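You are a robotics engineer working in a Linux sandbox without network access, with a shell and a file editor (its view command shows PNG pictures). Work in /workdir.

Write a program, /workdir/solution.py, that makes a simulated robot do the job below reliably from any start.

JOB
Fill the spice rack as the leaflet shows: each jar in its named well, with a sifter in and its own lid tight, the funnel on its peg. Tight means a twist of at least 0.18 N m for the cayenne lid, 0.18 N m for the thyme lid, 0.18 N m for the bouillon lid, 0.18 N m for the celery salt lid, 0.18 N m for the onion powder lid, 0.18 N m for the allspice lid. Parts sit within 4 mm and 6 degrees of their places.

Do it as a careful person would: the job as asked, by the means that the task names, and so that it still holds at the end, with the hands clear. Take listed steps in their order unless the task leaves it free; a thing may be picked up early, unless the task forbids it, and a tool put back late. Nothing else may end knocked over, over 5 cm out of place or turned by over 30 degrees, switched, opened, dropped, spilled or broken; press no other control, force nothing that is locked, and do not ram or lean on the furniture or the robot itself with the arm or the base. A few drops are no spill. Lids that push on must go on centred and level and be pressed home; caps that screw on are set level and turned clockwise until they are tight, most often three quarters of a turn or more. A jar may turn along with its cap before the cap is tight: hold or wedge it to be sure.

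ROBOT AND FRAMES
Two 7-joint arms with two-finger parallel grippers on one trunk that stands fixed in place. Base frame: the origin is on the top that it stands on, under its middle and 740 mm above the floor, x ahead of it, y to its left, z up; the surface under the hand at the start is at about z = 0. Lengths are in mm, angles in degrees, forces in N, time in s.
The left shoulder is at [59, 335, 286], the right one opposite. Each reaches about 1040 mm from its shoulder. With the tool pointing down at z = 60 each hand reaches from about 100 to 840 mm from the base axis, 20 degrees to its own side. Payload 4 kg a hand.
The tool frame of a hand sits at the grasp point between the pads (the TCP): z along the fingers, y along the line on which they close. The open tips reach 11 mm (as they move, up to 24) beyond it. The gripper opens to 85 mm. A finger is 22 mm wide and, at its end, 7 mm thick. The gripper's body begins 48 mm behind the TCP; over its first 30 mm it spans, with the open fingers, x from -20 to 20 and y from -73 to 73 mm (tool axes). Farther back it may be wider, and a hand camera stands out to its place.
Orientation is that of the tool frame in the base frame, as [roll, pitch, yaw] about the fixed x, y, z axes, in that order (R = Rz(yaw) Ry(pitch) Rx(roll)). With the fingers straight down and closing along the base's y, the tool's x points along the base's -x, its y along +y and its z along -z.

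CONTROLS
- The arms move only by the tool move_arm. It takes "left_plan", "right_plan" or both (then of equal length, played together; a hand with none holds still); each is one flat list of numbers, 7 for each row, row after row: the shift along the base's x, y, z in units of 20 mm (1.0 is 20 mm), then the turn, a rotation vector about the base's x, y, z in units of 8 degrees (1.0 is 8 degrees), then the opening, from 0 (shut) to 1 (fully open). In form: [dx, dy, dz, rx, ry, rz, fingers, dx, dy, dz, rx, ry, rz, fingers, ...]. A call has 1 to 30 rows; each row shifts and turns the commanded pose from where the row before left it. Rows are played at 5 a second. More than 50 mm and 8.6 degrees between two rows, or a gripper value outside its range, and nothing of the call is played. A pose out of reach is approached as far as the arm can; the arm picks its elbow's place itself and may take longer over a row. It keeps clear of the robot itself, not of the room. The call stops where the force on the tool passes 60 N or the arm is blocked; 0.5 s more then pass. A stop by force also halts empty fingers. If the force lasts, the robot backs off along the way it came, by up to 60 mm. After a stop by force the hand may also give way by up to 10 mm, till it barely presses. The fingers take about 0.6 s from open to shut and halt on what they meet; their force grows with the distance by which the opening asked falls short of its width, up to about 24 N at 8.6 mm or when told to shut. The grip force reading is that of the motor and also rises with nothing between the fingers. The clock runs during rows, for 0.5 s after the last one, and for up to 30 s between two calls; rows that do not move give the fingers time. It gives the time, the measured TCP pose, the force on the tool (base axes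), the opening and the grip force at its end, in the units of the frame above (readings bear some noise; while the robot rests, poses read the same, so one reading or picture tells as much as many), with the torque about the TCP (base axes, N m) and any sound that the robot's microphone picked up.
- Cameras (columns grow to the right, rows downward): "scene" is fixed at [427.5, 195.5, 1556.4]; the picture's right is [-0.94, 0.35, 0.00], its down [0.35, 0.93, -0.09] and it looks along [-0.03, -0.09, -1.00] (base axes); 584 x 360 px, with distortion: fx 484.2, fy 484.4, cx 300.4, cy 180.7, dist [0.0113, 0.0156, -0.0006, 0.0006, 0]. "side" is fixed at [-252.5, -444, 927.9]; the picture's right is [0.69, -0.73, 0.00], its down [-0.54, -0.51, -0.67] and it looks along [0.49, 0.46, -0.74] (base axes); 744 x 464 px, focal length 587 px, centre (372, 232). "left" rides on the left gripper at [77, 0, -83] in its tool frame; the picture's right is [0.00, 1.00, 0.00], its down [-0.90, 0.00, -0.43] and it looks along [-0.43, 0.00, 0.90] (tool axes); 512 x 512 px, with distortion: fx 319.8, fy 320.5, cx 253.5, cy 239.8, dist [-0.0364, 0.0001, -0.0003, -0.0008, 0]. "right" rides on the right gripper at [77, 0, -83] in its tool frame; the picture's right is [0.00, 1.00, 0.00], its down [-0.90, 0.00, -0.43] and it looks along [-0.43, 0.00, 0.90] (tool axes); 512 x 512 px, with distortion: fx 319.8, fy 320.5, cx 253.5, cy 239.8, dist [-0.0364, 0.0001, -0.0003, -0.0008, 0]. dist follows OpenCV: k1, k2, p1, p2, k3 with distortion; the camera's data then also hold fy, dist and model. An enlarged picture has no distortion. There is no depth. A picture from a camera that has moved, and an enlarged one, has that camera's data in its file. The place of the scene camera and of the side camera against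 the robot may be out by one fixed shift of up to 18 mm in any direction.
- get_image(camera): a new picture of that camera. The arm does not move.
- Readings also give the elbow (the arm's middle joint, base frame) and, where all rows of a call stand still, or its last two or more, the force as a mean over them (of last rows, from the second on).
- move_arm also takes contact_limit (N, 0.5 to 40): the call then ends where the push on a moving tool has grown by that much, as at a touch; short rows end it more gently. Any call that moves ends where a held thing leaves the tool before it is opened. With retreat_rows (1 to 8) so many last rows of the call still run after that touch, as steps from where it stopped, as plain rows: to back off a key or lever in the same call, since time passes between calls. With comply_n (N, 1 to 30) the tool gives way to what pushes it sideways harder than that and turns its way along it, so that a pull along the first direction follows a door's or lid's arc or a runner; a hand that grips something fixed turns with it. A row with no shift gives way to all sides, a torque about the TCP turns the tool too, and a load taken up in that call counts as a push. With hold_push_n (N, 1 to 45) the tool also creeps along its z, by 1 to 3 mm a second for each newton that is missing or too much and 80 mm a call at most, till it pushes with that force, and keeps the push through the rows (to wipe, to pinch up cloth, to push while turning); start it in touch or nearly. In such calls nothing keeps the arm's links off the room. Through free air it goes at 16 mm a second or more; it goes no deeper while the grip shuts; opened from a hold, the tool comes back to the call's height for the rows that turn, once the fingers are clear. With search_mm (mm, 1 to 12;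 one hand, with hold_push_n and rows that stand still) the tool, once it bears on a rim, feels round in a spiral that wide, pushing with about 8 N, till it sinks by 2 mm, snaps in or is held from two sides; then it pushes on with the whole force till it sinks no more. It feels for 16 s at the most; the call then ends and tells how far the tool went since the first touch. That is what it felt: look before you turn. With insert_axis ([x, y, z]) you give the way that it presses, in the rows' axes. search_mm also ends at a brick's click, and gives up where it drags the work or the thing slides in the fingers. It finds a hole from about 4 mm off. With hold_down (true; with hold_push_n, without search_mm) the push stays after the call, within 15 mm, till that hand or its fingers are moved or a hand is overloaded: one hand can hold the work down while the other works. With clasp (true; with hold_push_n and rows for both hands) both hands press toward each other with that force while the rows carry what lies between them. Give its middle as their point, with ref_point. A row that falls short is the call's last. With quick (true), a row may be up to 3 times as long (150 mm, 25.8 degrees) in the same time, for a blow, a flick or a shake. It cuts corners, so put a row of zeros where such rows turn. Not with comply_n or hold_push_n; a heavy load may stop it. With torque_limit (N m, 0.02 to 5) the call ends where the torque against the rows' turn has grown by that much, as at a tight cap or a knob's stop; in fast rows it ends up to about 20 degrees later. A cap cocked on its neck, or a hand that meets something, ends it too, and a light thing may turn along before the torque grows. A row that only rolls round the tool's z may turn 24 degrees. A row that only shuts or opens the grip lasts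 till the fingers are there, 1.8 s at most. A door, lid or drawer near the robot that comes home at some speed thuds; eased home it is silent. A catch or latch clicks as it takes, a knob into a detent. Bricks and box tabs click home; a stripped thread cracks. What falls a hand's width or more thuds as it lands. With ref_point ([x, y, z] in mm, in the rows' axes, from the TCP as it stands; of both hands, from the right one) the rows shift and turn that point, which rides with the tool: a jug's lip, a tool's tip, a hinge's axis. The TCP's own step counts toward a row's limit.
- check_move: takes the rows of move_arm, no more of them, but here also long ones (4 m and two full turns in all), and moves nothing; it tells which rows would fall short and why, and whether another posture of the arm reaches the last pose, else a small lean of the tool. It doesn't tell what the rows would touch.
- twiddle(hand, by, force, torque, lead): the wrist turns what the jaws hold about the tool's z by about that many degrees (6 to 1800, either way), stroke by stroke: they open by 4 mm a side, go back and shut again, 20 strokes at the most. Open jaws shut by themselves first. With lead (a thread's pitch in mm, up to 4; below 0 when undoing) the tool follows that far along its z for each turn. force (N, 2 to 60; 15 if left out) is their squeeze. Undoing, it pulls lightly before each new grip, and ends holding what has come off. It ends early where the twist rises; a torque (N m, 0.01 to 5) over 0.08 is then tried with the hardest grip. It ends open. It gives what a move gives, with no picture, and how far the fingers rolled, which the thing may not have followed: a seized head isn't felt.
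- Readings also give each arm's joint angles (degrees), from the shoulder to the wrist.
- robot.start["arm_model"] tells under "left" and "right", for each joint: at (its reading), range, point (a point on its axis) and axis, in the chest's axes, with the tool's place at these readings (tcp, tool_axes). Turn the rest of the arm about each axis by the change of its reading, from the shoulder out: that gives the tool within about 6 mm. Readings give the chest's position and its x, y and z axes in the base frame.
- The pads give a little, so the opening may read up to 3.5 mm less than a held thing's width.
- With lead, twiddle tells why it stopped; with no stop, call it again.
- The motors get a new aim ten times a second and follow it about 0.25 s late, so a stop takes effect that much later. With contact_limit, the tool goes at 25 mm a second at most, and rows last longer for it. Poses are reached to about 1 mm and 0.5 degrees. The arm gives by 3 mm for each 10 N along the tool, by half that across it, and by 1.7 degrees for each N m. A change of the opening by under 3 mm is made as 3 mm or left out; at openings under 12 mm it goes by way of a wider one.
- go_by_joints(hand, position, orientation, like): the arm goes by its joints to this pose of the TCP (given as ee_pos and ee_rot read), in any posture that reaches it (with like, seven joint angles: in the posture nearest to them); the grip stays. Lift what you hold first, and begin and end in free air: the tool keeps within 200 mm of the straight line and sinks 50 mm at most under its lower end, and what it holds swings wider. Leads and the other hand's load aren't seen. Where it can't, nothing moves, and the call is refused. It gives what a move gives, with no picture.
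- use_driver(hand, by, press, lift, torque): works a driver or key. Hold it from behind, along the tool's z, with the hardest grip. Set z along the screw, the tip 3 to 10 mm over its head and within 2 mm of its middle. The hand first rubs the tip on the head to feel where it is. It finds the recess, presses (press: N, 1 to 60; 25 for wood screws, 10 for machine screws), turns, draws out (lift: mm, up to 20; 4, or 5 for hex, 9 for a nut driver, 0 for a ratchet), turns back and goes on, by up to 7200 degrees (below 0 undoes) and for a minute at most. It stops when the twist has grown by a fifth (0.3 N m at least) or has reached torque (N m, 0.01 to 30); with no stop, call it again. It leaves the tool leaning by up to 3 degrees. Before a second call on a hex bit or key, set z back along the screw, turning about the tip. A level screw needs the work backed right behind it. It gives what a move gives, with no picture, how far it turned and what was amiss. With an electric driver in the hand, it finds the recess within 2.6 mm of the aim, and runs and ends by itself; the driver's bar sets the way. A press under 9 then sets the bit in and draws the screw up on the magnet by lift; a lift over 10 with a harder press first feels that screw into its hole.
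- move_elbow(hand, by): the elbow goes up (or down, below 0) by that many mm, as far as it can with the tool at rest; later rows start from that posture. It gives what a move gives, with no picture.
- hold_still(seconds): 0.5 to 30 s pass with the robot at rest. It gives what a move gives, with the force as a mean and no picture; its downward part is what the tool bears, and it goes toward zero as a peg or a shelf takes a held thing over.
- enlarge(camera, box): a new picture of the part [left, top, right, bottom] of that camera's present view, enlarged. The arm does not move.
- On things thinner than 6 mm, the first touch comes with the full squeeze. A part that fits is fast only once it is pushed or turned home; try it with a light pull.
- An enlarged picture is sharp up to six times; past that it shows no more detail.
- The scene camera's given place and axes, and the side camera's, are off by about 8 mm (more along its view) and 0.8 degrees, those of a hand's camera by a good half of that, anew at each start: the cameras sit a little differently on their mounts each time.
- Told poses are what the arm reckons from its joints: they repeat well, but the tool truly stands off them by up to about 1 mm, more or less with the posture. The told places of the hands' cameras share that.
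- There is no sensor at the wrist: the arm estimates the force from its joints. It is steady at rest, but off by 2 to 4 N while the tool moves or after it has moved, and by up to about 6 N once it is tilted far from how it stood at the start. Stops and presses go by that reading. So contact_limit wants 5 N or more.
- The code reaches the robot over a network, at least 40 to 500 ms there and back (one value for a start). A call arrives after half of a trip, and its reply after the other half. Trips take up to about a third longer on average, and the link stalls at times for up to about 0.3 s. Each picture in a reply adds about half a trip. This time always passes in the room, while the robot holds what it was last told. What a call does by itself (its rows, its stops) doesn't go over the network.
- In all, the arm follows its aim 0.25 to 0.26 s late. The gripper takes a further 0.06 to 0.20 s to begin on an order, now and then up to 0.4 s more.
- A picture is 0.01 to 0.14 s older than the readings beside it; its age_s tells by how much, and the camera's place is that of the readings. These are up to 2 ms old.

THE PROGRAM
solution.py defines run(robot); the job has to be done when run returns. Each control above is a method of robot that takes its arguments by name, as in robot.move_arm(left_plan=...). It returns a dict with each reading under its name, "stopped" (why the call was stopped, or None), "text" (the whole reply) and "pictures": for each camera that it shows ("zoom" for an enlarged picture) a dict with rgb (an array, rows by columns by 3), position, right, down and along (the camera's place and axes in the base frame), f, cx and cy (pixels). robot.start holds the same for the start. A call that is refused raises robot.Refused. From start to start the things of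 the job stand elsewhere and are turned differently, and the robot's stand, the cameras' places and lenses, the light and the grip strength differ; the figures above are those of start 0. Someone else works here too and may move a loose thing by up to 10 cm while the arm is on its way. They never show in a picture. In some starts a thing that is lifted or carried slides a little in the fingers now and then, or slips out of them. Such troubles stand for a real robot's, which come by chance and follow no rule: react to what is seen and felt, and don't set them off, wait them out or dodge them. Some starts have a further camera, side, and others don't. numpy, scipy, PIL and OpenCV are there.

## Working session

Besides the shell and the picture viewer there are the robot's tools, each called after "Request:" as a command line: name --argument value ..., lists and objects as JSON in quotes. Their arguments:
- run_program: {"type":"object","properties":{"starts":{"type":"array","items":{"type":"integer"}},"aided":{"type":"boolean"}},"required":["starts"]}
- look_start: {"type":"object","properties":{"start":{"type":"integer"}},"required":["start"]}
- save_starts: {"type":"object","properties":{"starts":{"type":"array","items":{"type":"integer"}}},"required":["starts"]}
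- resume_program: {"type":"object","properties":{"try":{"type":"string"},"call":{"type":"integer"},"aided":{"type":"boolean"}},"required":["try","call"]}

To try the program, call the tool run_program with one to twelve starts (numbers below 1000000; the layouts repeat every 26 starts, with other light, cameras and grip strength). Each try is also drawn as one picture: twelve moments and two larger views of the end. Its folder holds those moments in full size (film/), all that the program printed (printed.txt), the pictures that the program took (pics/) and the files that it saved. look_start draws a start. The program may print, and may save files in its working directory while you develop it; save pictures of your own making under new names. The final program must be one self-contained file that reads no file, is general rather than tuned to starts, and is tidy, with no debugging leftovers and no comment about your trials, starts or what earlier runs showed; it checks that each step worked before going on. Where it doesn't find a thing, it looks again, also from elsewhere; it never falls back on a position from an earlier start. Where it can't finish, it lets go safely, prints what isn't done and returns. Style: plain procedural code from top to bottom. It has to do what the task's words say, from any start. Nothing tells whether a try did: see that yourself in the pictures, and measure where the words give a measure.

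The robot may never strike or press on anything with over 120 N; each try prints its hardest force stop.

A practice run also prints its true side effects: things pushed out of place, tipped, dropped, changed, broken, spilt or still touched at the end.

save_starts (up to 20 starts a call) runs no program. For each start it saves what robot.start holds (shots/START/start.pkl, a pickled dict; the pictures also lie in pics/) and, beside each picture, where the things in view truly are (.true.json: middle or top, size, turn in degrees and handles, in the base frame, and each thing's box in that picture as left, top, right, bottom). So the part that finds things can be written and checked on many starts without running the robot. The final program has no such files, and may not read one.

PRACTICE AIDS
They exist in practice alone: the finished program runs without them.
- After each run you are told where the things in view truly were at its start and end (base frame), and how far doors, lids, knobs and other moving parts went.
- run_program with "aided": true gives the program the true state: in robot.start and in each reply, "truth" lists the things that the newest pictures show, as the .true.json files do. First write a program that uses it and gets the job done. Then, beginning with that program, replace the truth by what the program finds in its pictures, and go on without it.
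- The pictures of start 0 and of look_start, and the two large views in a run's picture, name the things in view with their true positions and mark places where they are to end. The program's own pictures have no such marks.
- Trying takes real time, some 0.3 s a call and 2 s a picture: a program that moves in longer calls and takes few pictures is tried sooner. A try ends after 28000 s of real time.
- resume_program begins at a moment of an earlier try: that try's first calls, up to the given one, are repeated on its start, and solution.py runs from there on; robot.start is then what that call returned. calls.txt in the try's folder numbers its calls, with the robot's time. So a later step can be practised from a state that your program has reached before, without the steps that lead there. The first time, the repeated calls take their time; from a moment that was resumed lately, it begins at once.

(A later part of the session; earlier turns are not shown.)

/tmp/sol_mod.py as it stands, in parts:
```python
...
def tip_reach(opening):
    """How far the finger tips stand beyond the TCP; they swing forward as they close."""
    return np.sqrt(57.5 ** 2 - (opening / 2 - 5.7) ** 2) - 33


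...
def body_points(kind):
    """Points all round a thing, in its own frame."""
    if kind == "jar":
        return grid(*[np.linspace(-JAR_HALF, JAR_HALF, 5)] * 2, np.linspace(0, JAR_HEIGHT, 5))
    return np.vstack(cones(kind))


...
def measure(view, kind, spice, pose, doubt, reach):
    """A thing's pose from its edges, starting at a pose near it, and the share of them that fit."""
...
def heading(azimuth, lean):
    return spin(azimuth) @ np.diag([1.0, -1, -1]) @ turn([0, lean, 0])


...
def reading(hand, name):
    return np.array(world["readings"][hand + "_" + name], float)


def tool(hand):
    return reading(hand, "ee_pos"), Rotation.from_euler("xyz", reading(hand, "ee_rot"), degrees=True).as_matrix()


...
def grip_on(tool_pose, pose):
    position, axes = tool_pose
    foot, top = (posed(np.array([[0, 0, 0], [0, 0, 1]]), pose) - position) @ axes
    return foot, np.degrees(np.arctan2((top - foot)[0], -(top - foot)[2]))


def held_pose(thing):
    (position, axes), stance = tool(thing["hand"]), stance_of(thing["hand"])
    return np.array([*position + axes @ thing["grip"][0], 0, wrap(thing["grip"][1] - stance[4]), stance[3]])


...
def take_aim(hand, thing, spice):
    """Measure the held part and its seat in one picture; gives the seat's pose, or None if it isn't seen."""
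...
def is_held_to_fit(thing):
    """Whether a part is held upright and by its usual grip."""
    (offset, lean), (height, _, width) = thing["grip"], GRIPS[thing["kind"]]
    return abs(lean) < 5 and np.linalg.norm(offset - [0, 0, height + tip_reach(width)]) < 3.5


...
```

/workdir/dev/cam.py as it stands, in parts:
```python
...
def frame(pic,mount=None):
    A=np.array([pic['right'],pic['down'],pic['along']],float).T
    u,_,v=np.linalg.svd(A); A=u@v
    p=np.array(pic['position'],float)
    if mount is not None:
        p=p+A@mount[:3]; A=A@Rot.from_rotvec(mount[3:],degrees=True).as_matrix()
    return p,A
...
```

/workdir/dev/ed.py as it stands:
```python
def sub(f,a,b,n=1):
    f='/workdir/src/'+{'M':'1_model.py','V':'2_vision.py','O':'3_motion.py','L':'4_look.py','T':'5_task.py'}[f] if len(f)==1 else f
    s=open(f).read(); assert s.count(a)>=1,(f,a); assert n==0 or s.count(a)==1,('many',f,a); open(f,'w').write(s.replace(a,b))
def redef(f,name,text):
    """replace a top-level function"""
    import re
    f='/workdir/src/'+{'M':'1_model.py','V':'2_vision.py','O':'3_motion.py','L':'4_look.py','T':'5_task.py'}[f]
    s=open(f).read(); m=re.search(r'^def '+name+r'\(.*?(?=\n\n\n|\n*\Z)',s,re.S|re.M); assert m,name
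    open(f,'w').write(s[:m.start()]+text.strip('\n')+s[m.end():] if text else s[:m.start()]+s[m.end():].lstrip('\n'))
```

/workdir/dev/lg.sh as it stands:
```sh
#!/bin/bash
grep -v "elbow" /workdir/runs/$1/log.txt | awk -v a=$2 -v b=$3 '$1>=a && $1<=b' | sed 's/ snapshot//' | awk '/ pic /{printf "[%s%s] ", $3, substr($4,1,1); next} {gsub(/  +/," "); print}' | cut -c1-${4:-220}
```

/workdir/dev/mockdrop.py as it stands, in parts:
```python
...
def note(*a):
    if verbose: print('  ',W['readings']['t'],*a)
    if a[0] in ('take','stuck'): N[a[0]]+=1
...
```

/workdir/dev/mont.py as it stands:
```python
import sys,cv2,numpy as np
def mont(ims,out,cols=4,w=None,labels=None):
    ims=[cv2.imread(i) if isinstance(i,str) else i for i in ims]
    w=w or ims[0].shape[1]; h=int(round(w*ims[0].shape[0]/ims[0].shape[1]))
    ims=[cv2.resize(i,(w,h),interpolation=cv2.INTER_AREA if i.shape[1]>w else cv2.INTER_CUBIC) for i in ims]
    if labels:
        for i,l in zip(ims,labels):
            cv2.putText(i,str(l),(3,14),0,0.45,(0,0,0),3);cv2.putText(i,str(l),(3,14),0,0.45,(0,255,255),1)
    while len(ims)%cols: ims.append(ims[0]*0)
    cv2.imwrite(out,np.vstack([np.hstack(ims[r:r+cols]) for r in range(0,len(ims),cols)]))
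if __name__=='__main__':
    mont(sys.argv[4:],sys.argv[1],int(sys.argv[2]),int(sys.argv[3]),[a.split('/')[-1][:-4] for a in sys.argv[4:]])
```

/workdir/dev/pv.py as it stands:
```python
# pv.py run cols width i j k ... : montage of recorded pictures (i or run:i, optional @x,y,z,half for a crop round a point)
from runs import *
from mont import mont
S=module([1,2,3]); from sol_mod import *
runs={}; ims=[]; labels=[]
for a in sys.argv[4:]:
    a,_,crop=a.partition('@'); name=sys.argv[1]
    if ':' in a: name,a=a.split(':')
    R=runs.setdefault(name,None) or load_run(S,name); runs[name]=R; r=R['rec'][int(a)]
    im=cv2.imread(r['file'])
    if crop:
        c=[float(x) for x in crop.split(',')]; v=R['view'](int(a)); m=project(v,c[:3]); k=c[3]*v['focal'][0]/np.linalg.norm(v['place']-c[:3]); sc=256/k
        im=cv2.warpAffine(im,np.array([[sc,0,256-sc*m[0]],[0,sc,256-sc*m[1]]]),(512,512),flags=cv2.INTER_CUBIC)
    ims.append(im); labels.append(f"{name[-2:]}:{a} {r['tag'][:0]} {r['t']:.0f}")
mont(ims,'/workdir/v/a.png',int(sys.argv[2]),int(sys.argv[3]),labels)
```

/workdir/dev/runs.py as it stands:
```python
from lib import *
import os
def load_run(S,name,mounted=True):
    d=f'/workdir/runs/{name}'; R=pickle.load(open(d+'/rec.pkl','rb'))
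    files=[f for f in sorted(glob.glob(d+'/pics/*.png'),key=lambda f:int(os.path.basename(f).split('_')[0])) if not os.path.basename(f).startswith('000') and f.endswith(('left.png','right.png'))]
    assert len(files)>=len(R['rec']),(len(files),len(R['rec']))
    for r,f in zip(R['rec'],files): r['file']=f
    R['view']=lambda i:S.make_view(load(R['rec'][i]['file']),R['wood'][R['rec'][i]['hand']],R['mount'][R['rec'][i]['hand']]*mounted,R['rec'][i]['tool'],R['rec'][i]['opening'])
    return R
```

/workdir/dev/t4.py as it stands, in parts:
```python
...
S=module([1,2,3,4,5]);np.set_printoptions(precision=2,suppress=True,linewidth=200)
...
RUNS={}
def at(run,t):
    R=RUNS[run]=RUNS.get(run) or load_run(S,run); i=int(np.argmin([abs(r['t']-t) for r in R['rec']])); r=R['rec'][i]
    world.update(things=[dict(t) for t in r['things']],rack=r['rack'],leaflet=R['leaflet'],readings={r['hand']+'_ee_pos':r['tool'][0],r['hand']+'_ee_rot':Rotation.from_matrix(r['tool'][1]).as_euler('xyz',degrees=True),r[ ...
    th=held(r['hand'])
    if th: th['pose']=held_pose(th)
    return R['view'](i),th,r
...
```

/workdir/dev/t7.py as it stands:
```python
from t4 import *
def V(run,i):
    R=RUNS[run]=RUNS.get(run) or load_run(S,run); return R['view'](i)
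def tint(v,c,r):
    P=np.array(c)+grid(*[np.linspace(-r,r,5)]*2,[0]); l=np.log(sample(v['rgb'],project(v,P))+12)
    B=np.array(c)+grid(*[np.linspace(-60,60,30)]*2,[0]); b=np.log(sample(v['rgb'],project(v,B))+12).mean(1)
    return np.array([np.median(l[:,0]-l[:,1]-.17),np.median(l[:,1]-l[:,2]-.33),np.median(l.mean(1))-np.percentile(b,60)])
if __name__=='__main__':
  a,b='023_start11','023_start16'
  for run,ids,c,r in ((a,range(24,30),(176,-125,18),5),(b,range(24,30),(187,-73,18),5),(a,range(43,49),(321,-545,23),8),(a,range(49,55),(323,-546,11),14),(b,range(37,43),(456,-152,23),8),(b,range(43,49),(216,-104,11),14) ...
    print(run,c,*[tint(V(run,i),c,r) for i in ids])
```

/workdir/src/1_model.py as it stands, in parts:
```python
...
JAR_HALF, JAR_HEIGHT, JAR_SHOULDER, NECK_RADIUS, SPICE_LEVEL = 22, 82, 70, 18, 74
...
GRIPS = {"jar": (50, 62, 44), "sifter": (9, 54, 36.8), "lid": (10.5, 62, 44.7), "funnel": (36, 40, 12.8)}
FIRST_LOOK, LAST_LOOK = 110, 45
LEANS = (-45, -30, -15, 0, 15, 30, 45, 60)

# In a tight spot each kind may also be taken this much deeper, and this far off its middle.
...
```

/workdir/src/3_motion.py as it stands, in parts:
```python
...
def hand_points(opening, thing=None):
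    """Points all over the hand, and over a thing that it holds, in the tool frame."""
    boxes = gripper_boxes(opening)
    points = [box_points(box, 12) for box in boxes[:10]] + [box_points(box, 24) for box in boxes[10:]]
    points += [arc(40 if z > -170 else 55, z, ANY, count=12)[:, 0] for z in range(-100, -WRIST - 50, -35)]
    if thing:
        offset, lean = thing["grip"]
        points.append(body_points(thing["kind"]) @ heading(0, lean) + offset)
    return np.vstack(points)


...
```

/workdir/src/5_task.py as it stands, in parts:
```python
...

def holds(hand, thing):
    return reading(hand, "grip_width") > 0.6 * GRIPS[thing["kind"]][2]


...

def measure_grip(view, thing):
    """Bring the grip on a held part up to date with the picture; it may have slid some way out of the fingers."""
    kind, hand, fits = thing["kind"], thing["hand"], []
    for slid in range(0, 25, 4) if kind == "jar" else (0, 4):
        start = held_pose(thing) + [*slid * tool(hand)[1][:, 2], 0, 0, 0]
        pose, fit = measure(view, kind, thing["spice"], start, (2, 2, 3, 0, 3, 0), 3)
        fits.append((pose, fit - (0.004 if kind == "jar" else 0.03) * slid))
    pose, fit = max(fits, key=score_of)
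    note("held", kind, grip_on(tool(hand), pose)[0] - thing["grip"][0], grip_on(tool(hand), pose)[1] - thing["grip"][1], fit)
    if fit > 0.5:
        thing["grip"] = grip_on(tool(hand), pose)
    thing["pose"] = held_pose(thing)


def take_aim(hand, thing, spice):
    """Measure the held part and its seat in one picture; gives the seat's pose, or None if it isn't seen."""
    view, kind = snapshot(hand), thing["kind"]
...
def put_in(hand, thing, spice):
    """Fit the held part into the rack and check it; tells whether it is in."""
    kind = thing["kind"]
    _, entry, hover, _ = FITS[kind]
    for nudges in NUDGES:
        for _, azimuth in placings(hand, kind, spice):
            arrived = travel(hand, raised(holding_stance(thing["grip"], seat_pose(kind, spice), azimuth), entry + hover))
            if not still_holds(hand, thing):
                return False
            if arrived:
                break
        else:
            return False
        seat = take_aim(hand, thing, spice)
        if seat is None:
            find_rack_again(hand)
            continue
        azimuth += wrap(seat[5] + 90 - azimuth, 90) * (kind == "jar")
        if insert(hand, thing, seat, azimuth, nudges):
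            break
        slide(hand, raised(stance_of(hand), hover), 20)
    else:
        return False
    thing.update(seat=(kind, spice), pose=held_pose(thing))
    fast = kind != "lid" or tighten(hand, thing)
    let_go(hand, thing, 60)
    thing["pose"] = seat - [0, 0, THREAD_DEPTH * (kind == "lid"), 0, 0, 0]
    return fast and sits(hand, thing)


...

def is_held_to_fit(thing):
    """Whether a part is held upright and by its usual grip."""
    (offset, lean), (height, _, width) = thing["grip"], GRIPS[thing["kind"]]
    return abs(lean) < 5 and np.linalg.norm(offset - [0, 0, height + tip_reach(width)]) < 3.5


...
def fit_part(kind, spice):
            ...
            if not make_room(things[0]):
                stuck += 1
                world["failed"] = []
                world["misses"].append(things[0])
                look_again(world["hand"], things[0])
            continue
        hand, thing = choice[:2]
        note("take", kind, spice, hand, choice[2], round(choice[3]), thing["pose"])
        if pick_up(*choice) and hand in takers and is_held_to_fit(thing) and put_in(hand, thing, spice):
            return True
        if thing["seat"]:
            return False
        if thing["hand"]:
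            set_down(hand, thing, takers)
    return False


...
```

```bash
grep "fallen\|None" /tmp/c.txt | grep -v "seat diff" | sed 's/025_start//; s/  */ /g' | cut -c1-150 | head -90
```

```text
15 40 jar fallen new 90.0 diff [-0.02 -0.01 0. ] scores [[1.0, 0.86]] old 90.0 0.86
15 41 jar fallen new 90.0 diff [-0.02 -0.01 0. ] scores [[1.0, 0.77]] old 90.0 0.77
15 146 lid fallen new 90.0 diff [0.01 0.02 0.03] scores [0.33, [0.9, 1.03], 0.17] old 90.0 1.02
15 147 lid fallen new 90.0 diff [0.01 0.02 0.03] scores [0.3, [0.92, 1.02], 0.0] old 90.0 1.01
15 151 lid fallen new 90.0 diff [-0.01 0.04 0.03] scores [0.48, [1.0, 1.01], 0.0] old 90.0 1.01
15 152 lid fallen new 90.0 diff [-0.01 0.04 0.03] scores [0.67, [1.0, 0.99], 0.0] old 90.0 0.99
20 94 lid fallen new -180.0 diff [-0.86 0.42 -0. ] scores [1.0, 1.0] old -180.0 0.94
20 95 lid fallen new -180.0 diff [-1.27 0.78 -0. ] scores [0.93, 0.92] old -180.0 0.94
20 99 lid fallen new -90.0 diff [-0.04 0.04 0.03] scores [0.46, [1.0, 0.94], 1.0] old 90.0 0.94
20 100 lid fallen new -90.0 diff [-0.04 0.04 0.03] scores [0.43, [1.0, 0.97], 0.0] old -90.0 0.97
20 101 lid fallen new -90.0 diff [-0.04 0.04 0.03] scores [0.54, [1.0, 1.0], 0.0] old -90.0 1.0
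20 118 lid fallen new -180.0 diff [-1.36 -0.41 -0. ] scores [1.0, 1.0] old -180.0 0.99
20 119 lid fallen new -180.0 diff [-1.52 -0.28 -0. ] scores [0.98, 1.0] old -180.0 0.96
20 123 lid fallen new 90.0 diff [0.04 0.05 0.03] scores [0.46, [1.0, 1.0], 0.33] old 90.0 1.0
20 124 lid fallen new 90.0 diff [0.04 0.05 0.03] scores [0.76, [1.0, 1.0], 0.03] old 90.0 1.0
20 137 funnel fallen new 113.0 diff [-0.01 -0.02 0.03] scores [0.0, [1.0, 0.7]] old 113.0 0.76
20 138 funnel fallen new 113.0 diff [-0.01 -0.02 0.03] scores [0.0, [0.0, 0.0]] old 113.0 0.82
4 125 lid fallen new -90.0 diff [-0.02 -0.04 0.03] scores [0.48, [1.0, 0.97], 1.0] old 90.0 0.97
4 126 lid fallen new -90.0 diff [-0.01 -0. 0.03] scores [0.26, [1.0, 1.0], 0.81] old -90.0 1.0
4 127 lid fallen new -90.0 diff [-0.01 -0. 0.03] scores [0.33, [1.0, 1.0], 0.81] old -90.0 1.0
4 131 lid fallen new -90.0 diff [0.03 0.04 0.03] scores [0.5, [1.0, 0.97], 1.0] old 90.0 0.97
4 132 lid fallen new -90.0 diff [0.02 0.04 0.03] scores [0.26, [1.0, 1.01], 0.83] old -90.0 1.01
4 133 lid fallen new -90.0 diff [0.02 0.04 0.03] scores [0.39, [1.0, 1.0], 0.83] old -90.0 1.0
4 137 lid fallen new -90.0 diff [-0.01 -0.03 0.03] scores [0.46, [1.0, 0.97], 1.0] old 90.0 0.97
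4 138 lid fallen new -90.0 diff [-0.02 -0.03 0.03] scores [0.26, [1.0, 1.0], 0.86] old -90.0 1.0
4 139 lid fallen new -90.0 diff [-0.02 -0.03 0.03] scores [0.41, [1.0, 1.0], 0.81] old -90.0 1.0
4 143 lid fallen new -90.0 diff [-0.01 -0.03 0.03] scores [0.46, [1.0, 0.97], 1.0] old 90.0 0.97
4 144 lid fallen new -90.0 diff [-0.02 -0.03 0.03] scores [0.26, [1.0, 1.01], 0.83] old -90.0 1.01
4 145 lid fallen new -90.0 diff [-0.02 -0.03 0.03] scores [0.41, [1.0, 1.0], 0.81] old -90.0 1.0
4 149 lid fallen new -90.0 diff [-0.02 -0. 0.03] scores [0.48, [1.0, 0.96], 1.0] old 90.0 0.96
4 150 lid fallen new -90.0 diff [-0.01 0.03 0.03] scores [0.26, [1.0, 1.01], 0.89] old -90.0 1.01
4 151 lid fallen new -90.0 diff [-0.01 0.03 0.03] scores [0.41, [1.0, 1.0], 0.83] old -90.0 1.0
4 155 lid fallen new -90.0 diff [-0.01 -0.03 0.03] scores [0.48, [1.0, 0.97], 1.0] old 90.0 0.97
4 156 lid fallen new -90.0 diff [-0.02 -0.03 0.03] scores [0.26, [1.0, 1.01], 0.89] old -90.0 1.01
4 157 lid fallen new -90.0 diff [-0.02 -0.03 0.03] scores [0.35, [1.0, 1.0], 0.81] old -90.0 1.0
4 195 funnel fallen new 113.0 diff [-0.04 0.01 0.03] scores [0.0, [1.0, 0.73]] old 113.0 0.65
4 196 funnel fallen new 113.0 diff [-0.04 0.01 0.03] scores [0.0, [0.91, 0.73]] old 113.0 0.7
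4 200 funnel fallen new 113.0 diff [ 0.05 -0. 0.03] scores [0.0, [1.0, 0.72]] old 113.0 0.74
4 201 funnel fallen new 113.0 diff [ 0.05 -0. 0.03] scores [0.44, [0.98, 0.61]] old 113.0 0.71
9 49 jar new None diff None scores [0.77] old 90.0 0.77
9 91 sifter fallen new 180.0 diff [ 0.02 -0.02 0. ] scores [1.0] old 180.0 1.0
9 92 sifter fallen new 180.0 diff [ 0.01 -0.02 0. ] scores [0.97] old 180.0 0.97
9 124 lid fallen new -180.0 diff [ 0.46 -0.65 -0. ] scores [0.98, 1.0] old -180.0 0.98
9 125 lid fallen new -180.0 diff [ 0.48 -0.93 -0. ] scores [0.98, 1.0] old -180.0 0.95
9 129 lid fallen new -90.0 diff [-0. -0.01 0.03] scores [0.54, [1.0, 1.01], 0.75] old 90.0 1.01
9 130 lid fallen new -90.0 diff [ 0.01 -0.01 0.03] scores [0.43, [1.0, 1.03], 0.0] old -90.0 1.03
9 131 lid fallen new -90.0 diff [ 0.01 -0.01 0.03] scores [0.54, [1.0, 1.03], 0.0] old -90.0 1.03
9 141 lid fallen new -180.0 diff [ 0.12 -0.17 -0. ] scores [1.0, 1.0] old -180.0 0.93
9 142 lid fallen new -180.0 diff [ 0.07 -0.2 -0. ] scores [0.98, 1.0] old -180.0 0.91
9 146 lid fallen new -90.0 diff [-0.04 -0.02 0.03] scores [0.43, [1.0, 0.93], 0.94] old 90.0 0.93
9 147 lid fallen new -90.0 diff [-0.05 0.01 0.03] scores [0.43, [1.0, 0.97], 0.14] old -90.0 0.97
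9 148 lid fallen new -90.0 diff [-0.05 0.01 0.03] scores [0.48, [1.0, 0.98], 0.06] old -90.0 0.98
9 158 funnel new None diff None scores [0.56] old 0.0 0.4
13 23 jar fallen new 90.0 diff [0.03 0.04 0. ] scores [[1.0, 0.97]] old 90.0 0.97
13 24 jar fallen new 90.0 diff [0.03 0.04 0. ] scores [[1.0, 0.92]] old 90.0 0.92
13 38 jar fallen new 90.0 diff [-0.01 -0.01 0. ] scores [[1.0, 0.99]] old 90.0 0.99
13 39 jar fallen new 90.0 diff [-0.01 -0.01 0. ] scores [[1.0, 0.94]] old 90.0 0.94
13 118 lid fallen new -180.0 diff [ 0.31 -0.03 -0. ] scores [1.0, 1.0] old -180.0 0.95
13 119 lid fallen new -180.0 diff [ 0.11 -0.01 -0. ] scores [1.0, 1.0] old -180.0 0.94
13 123 lid fallen new 90.0 diff [ 0.05 -0.02 0.03] scores [0.43, [1.0, 0.97], 0.08] old 90.0 0.97
13 124 lid fallen new 90.0 diff [ 0.05 -0.02 0.03] scores [0.57, [1.0, 0.97], 0.0] old 90.0 0.97
13 155 funnel fallen new 113.0 diff [0.03 0.02 0.03] scores [0.34, [1.0, 0.56]] old 113.0 0.55
13 156 funnel fallen new 113.0 diff [0.03 0.02 0.03] scores [0.0, [1.0, 0.65]] old 113.0 0.72
22 36 jar fallen new 90.0 diff [0.04 0.05 0. ] scores [[1.0, 0.95]] old 90.0 0.95
22 37 jar fallen new 90.0 diff [0.04 0.05 0. ] scores [[1.0, 0.97]] old 90.0 0.97
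22 41 jar fallen new 90.0 diff [-0.01 -0.03 0. ] scores [[1.0, 0.97]] old 90.0 0.97
22 42 jar fallen new 90.0 diff [-0.01 -0.03 0. ] scores [[1.0, 0.94]] old 90.0 0.94
22 45 jar fallen new 90.0 diff [0.03 0.02 0. ] scores [[1.0, 0.99]] old 90.0 0.99
22 46 jar fallen new 90.0 diff [0.03 0.02 0. ] scores [[1.0, 0.95]] old 90.0 0.95
22 49 jar fallen new 90.0 diff [ 0.05 -0. 0. ] scores [[1.0, 0.98]] old 90.0 0.98
22 50 jar fallen new 90.0 diff [ 0.05 -0. 0. ] scores [[1.0, 0.96]] old 90.0 0.96
22 53 jar fallen new 90.0 diff [-0.04 0.02 0. ] scores [[1.0, 0.98]] old 90.0 0.98
22 54 jar fallen new 90.0 diff [-0.04 0.02 0. ] scores [[1.0, 0.93]] old 90.0 0.93
22 57 jar fallen new 90.0 diff [-0.04 -0.04 0. ] scores [[1.0, 0.93]] old 90.0 0.93
22 58 jar fallen new 90.0 diff [-0.04 -0.04 0. ] scores [[1.0, 0.85]] old 90.0 0.85
22 71 jar new None diff None scores [0.73] old 90.0 0.73
22 133 lid fallen new -90.0 diff [-0.01 0.01 0.03] scores [0.29, [1.0, 0.7], 0.14] old 90.0 0.7
22 134 lid fallen new -90.0 diff [-0.03 0.01 0.03] scores [0.35, [1.0, 0.78], 0.42] old -90.0 0.78
22 135 lid fallen new -90.0 diff [-0.03 0.01 0.03] scores [0.28, [1.0, 0.76], 0.33] old -90.0 0.76
22 136 lid new None diff None scores [0.24] old 0.0 0.14
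22 140 lid fallen new 90.0 diff [ 0.02 -0.03 0.03] scores [0.26, [1.0, 0.68], 0.0] old 90.0 0.68
22 141 lid fallen new 90.0 diff [ 0.02 -0.03 0.03] scores [0.22, [1.0, 0.65], 0.0] old 90.0 0.65
22 145 lid fallen new 90.0 diff [-0.01 -0.01 0.03] scores [0.22, [1.0, 0.57], 0.0] old 90.0 0.57
22 146 lid fallen new 90.0 diff [-0.01 -0.01 0.03] scores [0.22, [1.0, 0.47], 0.17] old 90.0 0.47
22 147 lid new None diff None scores [0.24] old 0.0 0.01
28 86 sifter fallen new 180.0 diff [-0. 0.02 0. ] scores [1.0] old 180.0 1.0
28 87 sifter fallen new 180.0 diff [ 0.02 -0.04 0. ] scores [0.89] old 180.0 0.89
28 109 lid new None diff None scores [0.59] old 0.0 0.52
28 113 lid fallen new 0.0 diff [ 0.55 -0.41 5.54] scores [0.85, 0.03] old 0.0 0.98
28 114 lid fallen new 0.0 diff [ 0.56 -0.33 -1.9 ] scores [0.87, 0.0] old 0.0 0.97
```

```bash
cd /workdir/dev; cat ed.py; python3 - <<'E'
from ed import *
sub('T','''it may have slid some way out of the fingers."""''','''it may have slid some way along the fingers."""''')
sub('T','''    for slid in range(0, 25, 4) if kind == "jar" else (0, 4):''','''    for slid in range(-16, 25, 4) if kind == "jar" else (0, 4):''')
sub('T','''(0.004 if kind == "jar" else 0.03) * slid))''','''(0.004 if kind == "jar" else 0.03) * abs(slid)))''')
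E
python3 t21.py 025_start15 024_start28 025_start20 025_start28 > /tmp/c.txt 2>&1; grep " jar seat" /tmp/c.txt | sed 's/seat diff.*held/held/; s/| was.*//' | awk '{printf "%s | ", $0} NR%2==0{print ""}' | sed 's/  */ /g' | head -40; tail -12 /tmp/c.txt | grep "held jar"
```

```text
def sub(f,a,b,n=1):
    f='/workdir/src/'+{'M':'1_model.py','V':'2_vision.py','O':'3_motion.py','L':'4_look.py','T':'5_task.py'}[f] if len(f)==1 else f
    s=open(f).read(); assert s.count(a)>=1,(f,a); assert n==0 or s.count(a)==1,('many',f,a); open(f,'w').write(s.replace(a,b))
def redef(f,name,text):
    """replace a top-level function"""
    import re
    f='/workdir/src/'+{'M':'1_model.py','V':'2_vision.py','O':'3_motion.py','L':'4_look.py','T':'5_task.py'}[f]
    s=open(f).read(); m=re.search(r'^def '+name+r'\(.*?(?=\n\n\n|\n*\Z)',s,re.S|re.M); assert m,name
    open(f,'w').write(s[:m.start()]+text.strip('\n')+s[m.end():] if text else s[:m.start()]+s[m.end():].lstrip('\n'))
025_start15 56 jar held [ 1.4 0.17 -15.27] 0.8 0.84 | 025_start15 57 jar held [ -3. -0.13 -18.25] 2.3 0.81 | 
025_start15 58 jar held [ -0.83 0.63 -17.1 ] -1.4 0.73 | 025_start15 63 jar held [ -1.53 -0.11 -13.28] 2.3 0.90 | 
025_start15 64 jar held [ -0.15 -0.01 -15.27] 0.9 0.93 | 025_start15 65 jar held [ -0.52 -0.78 -18.36] 1.8 0.91 | 
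025_start15 69 jar held [ -1.93 0.13 -11.44] 0.9 0.77 | 025_start15 70 jar held [ -0.36 -0.86 -15.35] 1.4 0.85 | 
025_start15 71 jar held [ 0.75 -0.07 -18.16] 1.3 0.94 | 025_start15 75 jar held [ -1.26 -0.41 -19.22] 1.5 0.85 | 
025_start15 76 jar held [ -0.92 0.31 -18.87] 2.8 0.85 | 025_start15 77 jar held [ -2.48 0.09 -17.58] 2.9 0.80 | 
025_start15 80 jar held [0.55 0.3 3.75] 0.5 1.00 | 025_start15 81 jar held [ -2.18 0.17 -14.95] 1.1 0.85 | 
025_start15 82 jar held [ -2.06 -0.34 -18.61] 2.9 0.88 | 025_start15 83 jar held [ 0.2 -0.39 -18.65] 1.9 0.91 | 
025_start15 87 jar held [ -2.08 0.35 -13.89] 1.6 0.85 | 025_start15 88 jar held [ -1.45 0.25 -16.95] 1.6 0.86 | 
025_start15 89 jar held [ -0.77 -0.79 -18.52] 1.4 0.85 | 025_start15 93 jar held [ -1.48 -0.69 -17.64] 1.8 0.85 | 
025_start15 94 jar held [ -0.61 0.56 -18.71] 1.6 0.85 | 025_start15 95 jar held [ -1.29 -0.66 -19.08] 2.7 0.88 | 
025_start15 99 jar held [ -2.38 0.26 -10.36] 1.3 0.83 | 025_start15 100 jar held [ -1.81 0.27 -15.27] 1.8 0.88 | 
025_start15 101 jar held [ -2.08 -0.54 -15.78] 2.3 0.83 | 025_start15 105 jar held [ -1.73 0.23 -13.13] 2.2 0.88 | 
025_start15 106 jar held [ -0.32 -1.12 -12.21] -1.8 0.93 | 025_start15 107 jar held [ 0.5 -0.59 -13.11] -1.4 0.74 | 
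025_start15 111 jar held [ -1.86 0.21 -15.41] 2.1 0.88 | 025_start15 112 jar held [ -2.76 -0.13 -18.32] 1.8 0.80 | 
025_start15 113 jar held [ -1.87 -0.35 -16.29] 1.5 0.86 | 025_start15 117 jar held [ -2.47 0.94 -13.6 ] 1.8 0.88 | 
025_start15 118 jar held [ 0.47 -2.01 -12.67] -2.3 0.88 | 025_start15 119 jar held [ -3.17 -1.51 -16.74] 3.4 0.85 | 
024_start28 28 jar held [ 1.54 -1.55 -8.09] 2.0 0.97 | 024_start28 38 jar held [ 1.95 0.6 12.42] -1.9 0.68 | 
024_start28 39 jar held [ 1.41 0.76 -18.51] -0.2 0.68 | 024_start28 41 jar held [-0.11 -0.16 10.52] -1.9 0.72 | 
025_start20 30 jar held [-1.64 -0.41 26.23] 2.4 0.80 | 025_start20 31 jar held [ 0.9 0.68 14.53] 1.8 0.87 | 
025_start20 32 jar held [ 3.22 1.13 17.37] -0.2 0.88 | 025_start20 33 jar held [ 4.09 -1.3 18.34] 0.2 0.86 | 
025_start20 44 jar held [-0.75 -0.31 3.84] 1.1 0.96 | 025_start20 45 jar held [-1.21 0.72 4.16] -1.0 1.00 | 
025_start20 47 jar held [-0.5 -0.53 3.4 ] 1.2 1.00 | 025_start28 40 jar held [-1.37 0.61 5.02] -0.9 0.98 | 
held jar 81 mean [-0.39  0.1  -5.66  0.65  0.91] sd [ 1.31  0.65 10.18  1.21  0.09] min [ -3.17  -2.01 -19.22  -2.32   0.68]
```

```bash
cd /workdir/dev; ./lg.sh 024_start28 190 360 170 | head -50; python3 pv.py 024_start28 4 400 26 27 28 29 38 39 40 41
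```

```text
[24l]  190.4 held jar [-0.2 0.2 -0.9] 0.33 1.00
 190.4 seat jar bouillon [ 0.2 -0.1 -0. 0. 0. -0.1] 0.81
 197.9 insert jar [0. 0.] touch 1.11 gap 0.91 [ 0.6 -0.1 0.9 -359.9 0.1] [-0.4 3.4 8.2]
[25l]  201.1 check jar bouillon [ 0.5 -0.3 0.5 0. 0. -0. ] 0.98
 201.1 done jar bouillon
 201.1 take jar thyme left [311.5 334.8 72.1 342. 0. ] [311.5 334.8 0. 0. 0. 72. ]
[26l]  208.3 locate jar thyme [311.4 335.2 0. 0. 0. 73.7] [-0.2 0.4 1.7] True
[27l]  213.3 locate jar thyme [311.3 335.2 0. 0. 0. 73.6] [-0.1 -0.1 -0. ] True
[28l]  222.9 held jar [-0.6 -0.5 -0.6] 0.36 0.95
 222.9 seat jar thyme [-0.5 0.1 -0.1 0. 0. -0.2] 0.78
 230.5 insert jar [0. 0.] touch 1.00 gap 0.90 [ 0.2 0.3 0.9 -360. -0.2] [-2.8 4.7 8.3]
[29l]  233.7 check jar thyme [ 0.8 -0.3 0.6 0. 0. -0. ] 0.97
 233.7 done jar thyme
 233.7 take jar cayenne left [511. 310.8 72.1 63. 0. ] [511. 310.8 0. 0. 0. 63. ]
[30l]  238.6 locate jar cayenne [510.1 310.7 0. 0. 0. 65. ] [-0.9 -0.1 2. ] True
[31l]  243.6 locate jar cayenne [510.1 310.8 0. 0. 0. 64.9] [ 0.1 0. -0.1] True
[32l]  253.1 held jar [-0.3 0.8 -0.5] 0.18 0.98
 253.1 seat jar cayenne [-0.2 -0.3 0. 0. 0. 0.1] 0.73
 260.2 insert jar [0. 0.] touch 0.14 gap 0.05 [ 0.4 -0.8 0. -360. 0.2] [-3.5 4.9 10.6]
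[33l]  263.8 check jar cayenne [ 0.8 -0.3 0.6 0. 0. -0.1] 0.98
 263.8 done jar cayenne
 263.8 take jar allspice left [252. 465. 71.4 351. -15. ] [246.3 465.9 0. 0. 0. 81. ]
[34l]  267.3 locate jar allspice [245.6 465.5 0. 0. 0. 77.2] [-0.7 -0.4 -3.8] True
[35l]  272.4 locate jar allspice [245.4 465.7 0. 0. 0. 76.9] [-0.2 0.2 -0.2] True
 289.2 take jar allspice left [387.1 455.4 72.1 29.5 0. ] [387.1 455.4 0. 0. 0. 29.5]
[36l]  290.5 locate jar allspice [387.9 455.1 0. 0. 0. 30.6] [ 0.8 -0.3 1.1] True
[37l]  295.6 locate jar allspice [388. 455.2 0. 0. 0. 30.2] [ 0. 0.2 -0.4] True
[38l]  306.3 held jar [0.7 0.9 0. ] 0.77 0.57
 306.3 seat jar allspice [-0.1 -0.4 -0.7 0. 0. -0.1] 0.82
 309.8 insert jar [0. 0.] touch 36.52 gap 36.52 [ 1.7 0.5 36.5 -359.7 -0.3] [1.9 1.8 0.9]
[39l]  312.4 held jar [-1.3 0.5 0.2] 3.18 0.55
 312.4 seat jar allspice [-0.2 0.1 -0.3 0. 0. -0. ] 0.81
 316.1 insert jar [0. 0.] touch 37.12 gap 37.12 [ 3.6 -1. 37.1 -360.1 -0.2] [ 1.4 2.2 -0.1]
[40l]  318.7 held jar [-1.2 0.1 0.1] 0.04 0.64
 318.7 seat jar allspice [ 0.1 -0.1 -0.2 0. 0. 0.1] 0.80
 322.1 insert jar [1.2 0. ] touch 36.59 gap 36.59 [ 2.7 -0.1 36.6 -359.7 0.1] [-0.2 0.5 1.9]
 324.9 insert jar [0.4 1.1] touch 36.55 gap 36.55 [ 0.8 -0.2 36.6 -360.2 -0.5] [0. 4. 1.5]
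 327.6 insert jar [-1. 0.7] touch 36.65 gap 36.65 [ 1.3 -0. 36.7 -360.2 -0.6] [1.7 5. 1.4]
 330.3 insert jar [-1. -0.7] touch 36.77 gap 36.77 [ 0.8 0. 36.8 -360.2 -0.1] [ 0.3 4.8 -0.6]
 333.1 insert jar [ 0.4 -1.1] touch 36.67 gap 36.67 [ -0.5 0. 36.7 -359.7 -0.1] [-1.5 2.8 -0.8]
[41l]  335.7 held jar [-0.2 0.1 0.4] 0.28 0.60
 335.7 seat jar allspice [ 0.1 0.2 -0.5 0. 0. -0.1] 0.80
 339.2 insert jar [2.3 0. ] touch 36.63 gap 36.63 [ 0.7 -0.5 36.6 -360.2 -0.4] [-1.9 3.6 2.2]
 342.0 insert jar [1.6 1.6] touch 36.74 gap 36.74 [ -0.1 0.8 36.7 -359.6 -0.1] [ 0.2 3.6 -0.5]
 344.8 insert jar [0. 2.3] touch 36.65 gap 36.65 [ 0.7 0.4 36.6 -360.1 0. ] [0.7 5.4 0.1]
 347.6 insert jar [-1.6 1.6] touch 36.73 gap 36.73 [ -0.5 0.6 36.7 -360.2 -0.3] [0.5 3.6 0.1]
 350.4 insert jar [-2.3 0. ] touch 36.85 gap 36.85 [ 0.8 0. 36.8 -360.2 0.1] [-0.4 3.9 -0.8]
 353.2 insert jar [-1.6 -1.6] touch 36.74 gap 36.74 [ -0.4 0.9 36.7 -359.7 -0.2] [0.5 2. 0.4]
 356.0 insert jar [-0. -2.3] touch 36.74 gap 36.74 [ 0.2 0. 36.7 -360.2 -0.2] [0.4 0.4 0.4]
 358.9 insert jar [ 1.6 -1.6] touch 36.76 gap 36.76 [ 0.7 -0.5 36.7 -359.7 0.2] [-1.7 2.6 -0.1]
```

View /workdir/v/a.png

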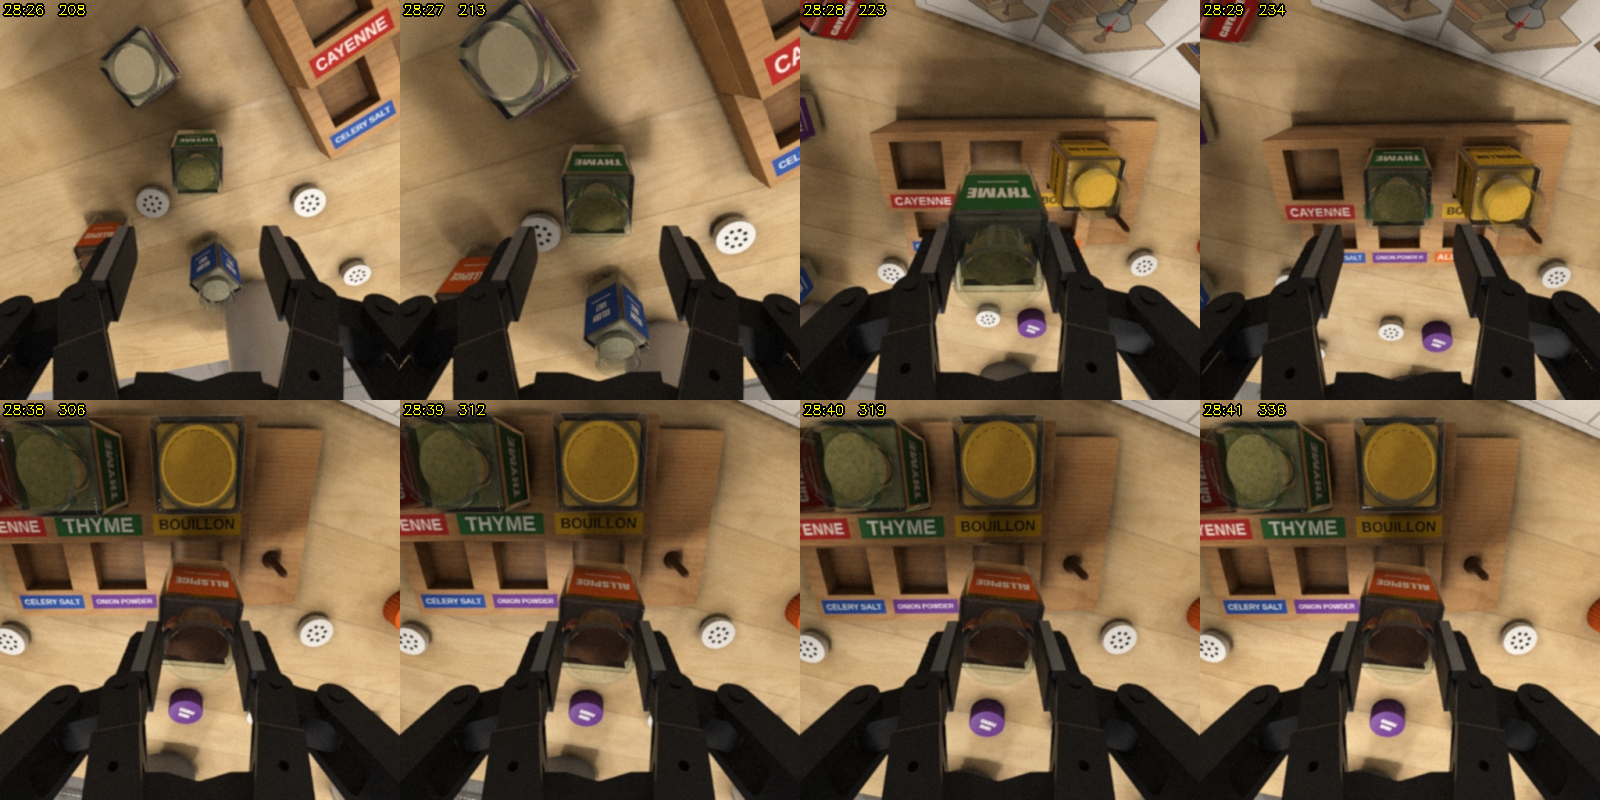

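```bash
cd /workdir/dev; cat > t22.py <<'E'
from t7 import *
S.note=lambda *a:None
for run,ids in (('024_start28',(24,28,38,39,40,41)),('025_start20',(30,31,32,33,45)),('025_start15',(55,56,63,80))):
    R=RUNS[run]=load_run(S,run)
    for i in ids:
        v,th,r=at(run,R['rec'][i]['t']); v=R['view'](i); out=[]
        for slid in range(-16,29,4):
            start=held_pose(th)+[*slid*tool(r['hand'])[1][:,2],0,0,0]
            p,f=measure(v,'jar',th['spice'],start,(2,2,3,0,3,0),3)
            out.append('%.0f:%.2f'%((grip_on(tool(r['hand']),p)[0]-th['grip'][0])[2],f))
        print(run[-2:],i,'w %.1f'%r['opening'],'z %.1f'%th['grip'][0][2],*out)
E
python3 t22.py; ./lg.sh 025_start20 225 330 150 | head -30;  ./lg.sh 024_start28 358 400 150
```

```text
28 24 w 44.1 z 72.6 -16:0.60 -12:0.72 -5:0.86 -1:1.00 -1:1.00 2:0.86 9:0.60 13:0.70 20:0.80 21:0.75 24:0.71 25:0.72
28 28 w 44.1 z 72.2 -19:0.69 -11:0.72 -8:1.00 -1:0.98 -1:0.95 -1:0.98 9:0.57 11:0.77 16:0.61 21:0.74 24:0.63 26:0.57
28 38 w 36.9 z 72.9 -15:0.58 -10:0.67 -10:0.50 -4:0.52 0:0.55 2:0.55 10:0.61 12:0.73 15:0.68 18:0.66 22:0.54 30:0.56
28 39 w 36.9 z 72.9 -19:0.74 -14:0.59 -6:0.69 -5:0.50 2:0.60 7:0.64 9:0.64 12:0.66 13:0.57 20:0.54 26:0.50 29:0.52
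28 40 w 36.9 z 73.1 -17:0.68 -11:0.59 -8:0.61 -5:0.60 2:0.71 4:0.62 10:0.65 12:0.66 16:0.43 19:0.40 25:0.48 28:0.44
28 41 w 36.9 z 73.3 -16:0.68 -13:0.56 -9:0.54 -4:0.64 2:0.69 5:0.67 11:0.75 11:0.66 16:0.57 18:0.44 26:0.58 26:0.56
20 30 w 37.2 z 72.4 -16:0.50 -10:0.58 -9:0.50 -4:0.43 -2:0.62 1:0.62 6:0.57 12:0.43 15:0.68 17:0.80 26:0.90 29:0.78
20 31 w 37.2 z 72.5 -15:0.66 -12:0.55 -7:0.69 -5:0.64 -1:0.67 2:0.61 7:0.82 11:0.72 15:0.94 18:0.88 21:0.81 28:0.69
20 32 w 37.2 z 72.2 -15:0.51 -12:0.49 -7:0.52 -4:0.60 -1:0.62 3:0.43 7:0.63 10:0.76 14:0.89 17:0.96 18:0.96 29:0.75
20 33 w 37.2 z 71.9 -18:0.66 -12:0.64 -8:0.54 -3:0.71 -1:0.64 3:0.64 7:0.67 11:0.55 15:0.78 18:0.94 19:0.73 28:0.79
20 45 w 44.0 z 72.8 -17:0.62 -11:0.76 -7:0.74 -3:0.93 4:1.00 4:1.00 4:1.00 12:0.48 16:0.67 21:0.70 21:0.68 24:0.59
15 55 w 44.0 z 72.2 -15:0.68 -11:0.59 -6:1.00 -1:0.98 -1:0.98 -1:0.98 3:0.60 14:0.57 17:0.75 21:0.64 22:0.60 26:0.56
15 56 w 45.9 z 71.6 -15:0.90 -11:0.84 -10:0.77 -5:0.66 0:0.67 7:0.58 8:0.56 13:0.55 16:0.44 17:0.54 24:0.62 24:0.64
15 63 w 44.3 z 72.0 -13:0.95 -13:0.95 -11:0.85 -6:0.52 4:0.64 5:0.76 7:0.79 13:0.61 14:0.56 21:0.58 22:0.58 27:0.57
15 80 w 44.0 z 72.2 -18:0.59 -12:0.55 -7:0.60 -2:1.00 4:1.00 4:1.00 4:1.00 11:0.76 19:0.57 20:0.54 22:0.73 27:0.60
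[30l]  231.8 held jar [2.3 0.9 0.1] 0.66 0.60
 231.8 seat jar cayenne [-0.3 -0.5 -0.1 0. 0. 0.1] 0.78
 234.5 insert jar [0. 0.] touch 35.53 gap 35.53 [ 2. -1.4 35.5 -360.1 0.6] [0.4 1.7 0.5]
[31l]  237.3 held jar [-1.3 -0.1 -0.3] -0.13 0.62
 237.3 seat jar cayenne [ 0.2 0.3 -0.1 0. 0. 0.1] 0.81
 239.9 insert jar [0. 0.] touch 36.14 gap 36.14 [ 0.5 -0.4 36.1 -360. 0.5] [-1. 1.4 -0.5]
[32l]  241.9 held jar [-0.8 1.5 -0.4] -0.03 0.60
 241.9 seat jar cayenne [ 0.1 -0.1 0.1 0. 0. -0.1] 0.85
 244.4 insert jar [1.2 0. ] touch 36.25 gap 36.25 [ -0.4 -0.9 36.2 -360. 0.7] [-1. 1.8 0.8]
 246.8 insert jar [0.4 1.1] touch 36.75 gap 36.75 [ -0.8 -0.3 36.7 -360. -0.2] [-1.6 2.2 1.4]
 249.1 insert jar [-1. 0.7] touch 36.64 gap 36.64 [ -0.6 -0.3 36.6 -360.5 -0. ] [-0.5 2.4 1. ]
 251.3 insert jar [-1. -0.7] touch 36.42 gap 36.42 [ 0.6 1. 36.4 -360. -0.2] [0.2 2.7 1.2]
 253.6 insert jar [ 0.4 -1.1] touch 36.24 gap 36.24 [ -0.7 0. 36.2 -360. 0.4] [-1.3 2. 0.6]
[33l]  255.6 held jar [ 1.3 0.1 -0.6] -0.86 0.67
 255.6 seat jar cayenne [-0.1 0.3 0. 0. 0. -0. ] 0.80
 257.2 STOP move_arm [array([436.5, 86.8, 152.8, -39.8, -0.4])] stopped in row 3 (left hand): the force on the tool passed its limit at 60 N (the read
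 258.3 insert jar [2.3 0. ] touch 37.50 gap 37.50 [ -1.1 0.5 37.5 -359.9 0.2] [-0.3 1.8 1.5]
 260.6 insert jar [1.6 1.6] touch 37.20 gap 37.20 [ -0.3 -0.1 37.2 -359.9 0.1] [0.3 1.6 0.8]
 262.8 insert jar [0. 2.3] touch 37.40 gap 37.40 [ -0.6 -0.6 37.4 -360.4 -0. ] [0. 1.2 1.4]
 264.9 insert jar [-1.6 1.6] touch 37.41 gap 37.41 [ 0.4 -0.6 37.4 -359.8 0.4] [-0.5 1. -1.7]
 267.2 insert jar [-2.3 0. ] touch 36.40 gap 36.40 [ -0.2 0.4 36.4 -360.3 -0.1] [-0.3 1.8 -0.4]
 269.5 insert jar [-1.6 -1.6] touch 37.41 gap 37.41 [ 0.1 -0.3 37.4 -359.9 0.5] [-0.7 1.4 1.5]
 271.8 insert jar [-0. -2.3] touch 37.61 gap 37.61 [ 0.2 0.3 37.6 -359.9 -0. ] [-2.5 1.5 1.7]
 273.9 insert jar [ 1.6 -1.6] touch 37.69 gap 37.69 [ -0.5 0.2 37.7 -360.5 -0.2] [-2. 1.4 2.5]
 282.2 take jar cayenne left [488.1 210.4 72.1 -29.8 0. ] [488.1 210.4 0. 0. 0. -29.8]
[34l]  283.6 locate jar cayenne [493.5 209.6 0. 0. 0. -38. ] [ 5.4 -0.8 -8.2] 1.01
[35l]  287.5 locate jar cayenne [493.4 209.5 0. 0. 0. -37.7] [-0.2 -0.1 0.2] 1.00
[36l]  295.6 held jar [-0.1 0.6 -0.9] 0.21 0.98
 295.6 seat jar cayenne [0.1 0.1 0.2 0. 0. 0.1] 0.79
 302.5 insert jar [0. 0.] touch 0.63 gap 0.53 [ 0.3 -0.7 0.5 -360. -0.2] [-2.1 3.4 9.1]
 358.9 insert jar [ 1.6 -1.6] touch 36.76 gap 36.76 [ 0.7 -0.5 36.7 -359.7 0.2] [-1.7 2.6 -0.1]
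 371.2 take jar allspice left [ 443.8 -113. 72.1 -59.9 0. ] [ 443.8 -113. 0. 0. 0. -59.9]
[42l]  372.9 locate jar allspice [ 442.6 -108.8 0. 0. 0. -70.1] [ -1.3 4.2 -10.2] True
[43l]  377.8 locate jar allspice [ 442.7 -108.8 0. 0. 0. -70.1] [ 0.2 -0. -0. ] True
[44l]  388.5 held jar [-0.5 0.4 -0.9] 0.11 1.00
 388.5 seat jar allspice [-0.2 -0.2 -0.5 0. 0. 0. ] 0.81
 395.6 insert jar [0. 0.] touch 1.18 gap 1.18 [ 0.3 -0.5 1.2 -359.6 0.1] [2. 4.1 8.4]
[45l]  398.8 check jar allspice [ 0.7 -0.5 1.2 0. 0. 0.2] 0.98
 398.8 done jar allspice
 398.8 take jar onion powder left [400.3 352.7 72.1 18. 0. ] [400.3 352.7 0. 0. 0. 18. ]
```

```bash
cd /workdir/dev; python3 - <<'E'
from ed import *
redef('T','measure_grip','''
def measure_grip(view, thing):
    """Bring the grip on a held part up to date; it may have slid along the fingers, a jar as far as its neck."""
    kind, hand, fits = thing["kind"], thing["hand"], []
    for slid in range(-16, 17, 4) if kind == "jar" else (0, 4):
        start = held_pose(thing) + [*slid * tool(hand)[1][:, 2], 0, 0, 0]
        pose, fit = measure(view, kind, thing["spice"], start, (2, 2, 3, 0, 3, 0), 3)
        fits.append((pose, fit - 0.12 * (slid != 0)))
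    pose, fit = max(fits, key=score_of)
    note("held", kind, grip_on(tool(hand), pose)[0] - thing["grip"][0], grip_on(tool(hand), pose)[1] - thing["grip"][1], fit)
    if kind == "jar" and reading(hand, "grip_width") < JAR_HALF + NECK_RADIUS:
        thing["grip"] = (thing["grip"][0] + [0, 0, SAG], thing["grip"][1])
    elif fit > 0.5:
        thing["grip"] = grip_on(tool(hand), pose)
    thing["pose"] = held_pose(thing)
''')
redef('T','is_held_to_fit','')
sub('T','''def holds(hand, thing):''','''def is_held_to_fit(thing, tolerance):
    """Whether a part is held upright and by its usual grip, within so many mm and degrees."""
    (offset, lean), (height, _, width) = thing["grip"], GRIPS[thing["kind"]]
    return max(abs(lean), np.linalg.norm(offset - [0, 0, height + tip_reach(width)])) < tolerance


def holds(hand, thing):''')
sub('T','is_held_to_fit(thing) and','is_held_to_fit(thing, 3.5) and')
sub('T','''        seat = take_aim(hand, thing, spice)
''','''        seat = take_aim(hand, thing, spice)
        if not is_held_to_fit(thing, 9):
            return False
''')
sub('M','''FIRST_LOOK, LAST_LOOK = 110, 45
''','''FIRST_LOOK, LAST_LOOK = 110, 45
SAG = JAR_SHOULDER - GRIPS["jar"][0] - 1
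''')
sub('O','''    """Points all over the hand, and over a thing that it holds, in the tool frame."""''','''    """Points all over the hand, and over a thing that it holds, in the tool frame; a jar may sag to its neck."""''')
sub('O','''        points.append(body_points(thing["kind"]) @ heading(0, lean) + offset)
''','''        sags = (0, SAG) if thing["kind"] == "jar" else (0,)
        points += [body_points(thing["kind"]) @ heading(0, lean) + offset + [0, 0, sag] for sag in sags]
''')
E
./lg.sh 025_start9 1380 3000 170 | grep -A12 -m1 "take funnel"; python3 pv.py 025_start9 3 512 157 158 159
```

```text
 1402.1 take funnel None left [355.2 377.4 60.5 330. 0. ] [355.2 377.4 0. 0. 0. 0. ]
[157l]  1409.4 locate funnel None [355.2 377.5 0. 0. 0. 0. ] [-0.1 0.1 0. ] 0.62
[158l]  1413.4 locate funnel None [355.1 377.9 0. 0. 0. 0. ] [-0.1 0.4 0. ] 0.40
[159l]  1422.1 held funnel [-0. 0.5 -0.3] 0.18 0.81
 1422.1 seat funnel None [-1.2 0.5 -0.2 0. 0. -0. ] 0.81
 1429.7 insert funnel [0. 0.] touch 0.63 gap 0.63 [ 0.6 -0.3 0.6 0.1 0.5] [ 0. -1.2 4.8]
[160l]  1432.3 check funnel None [ 0.6 0.5 -1.3 0. 0. 0. ] 0.81
 1432.3 done funnel None
```

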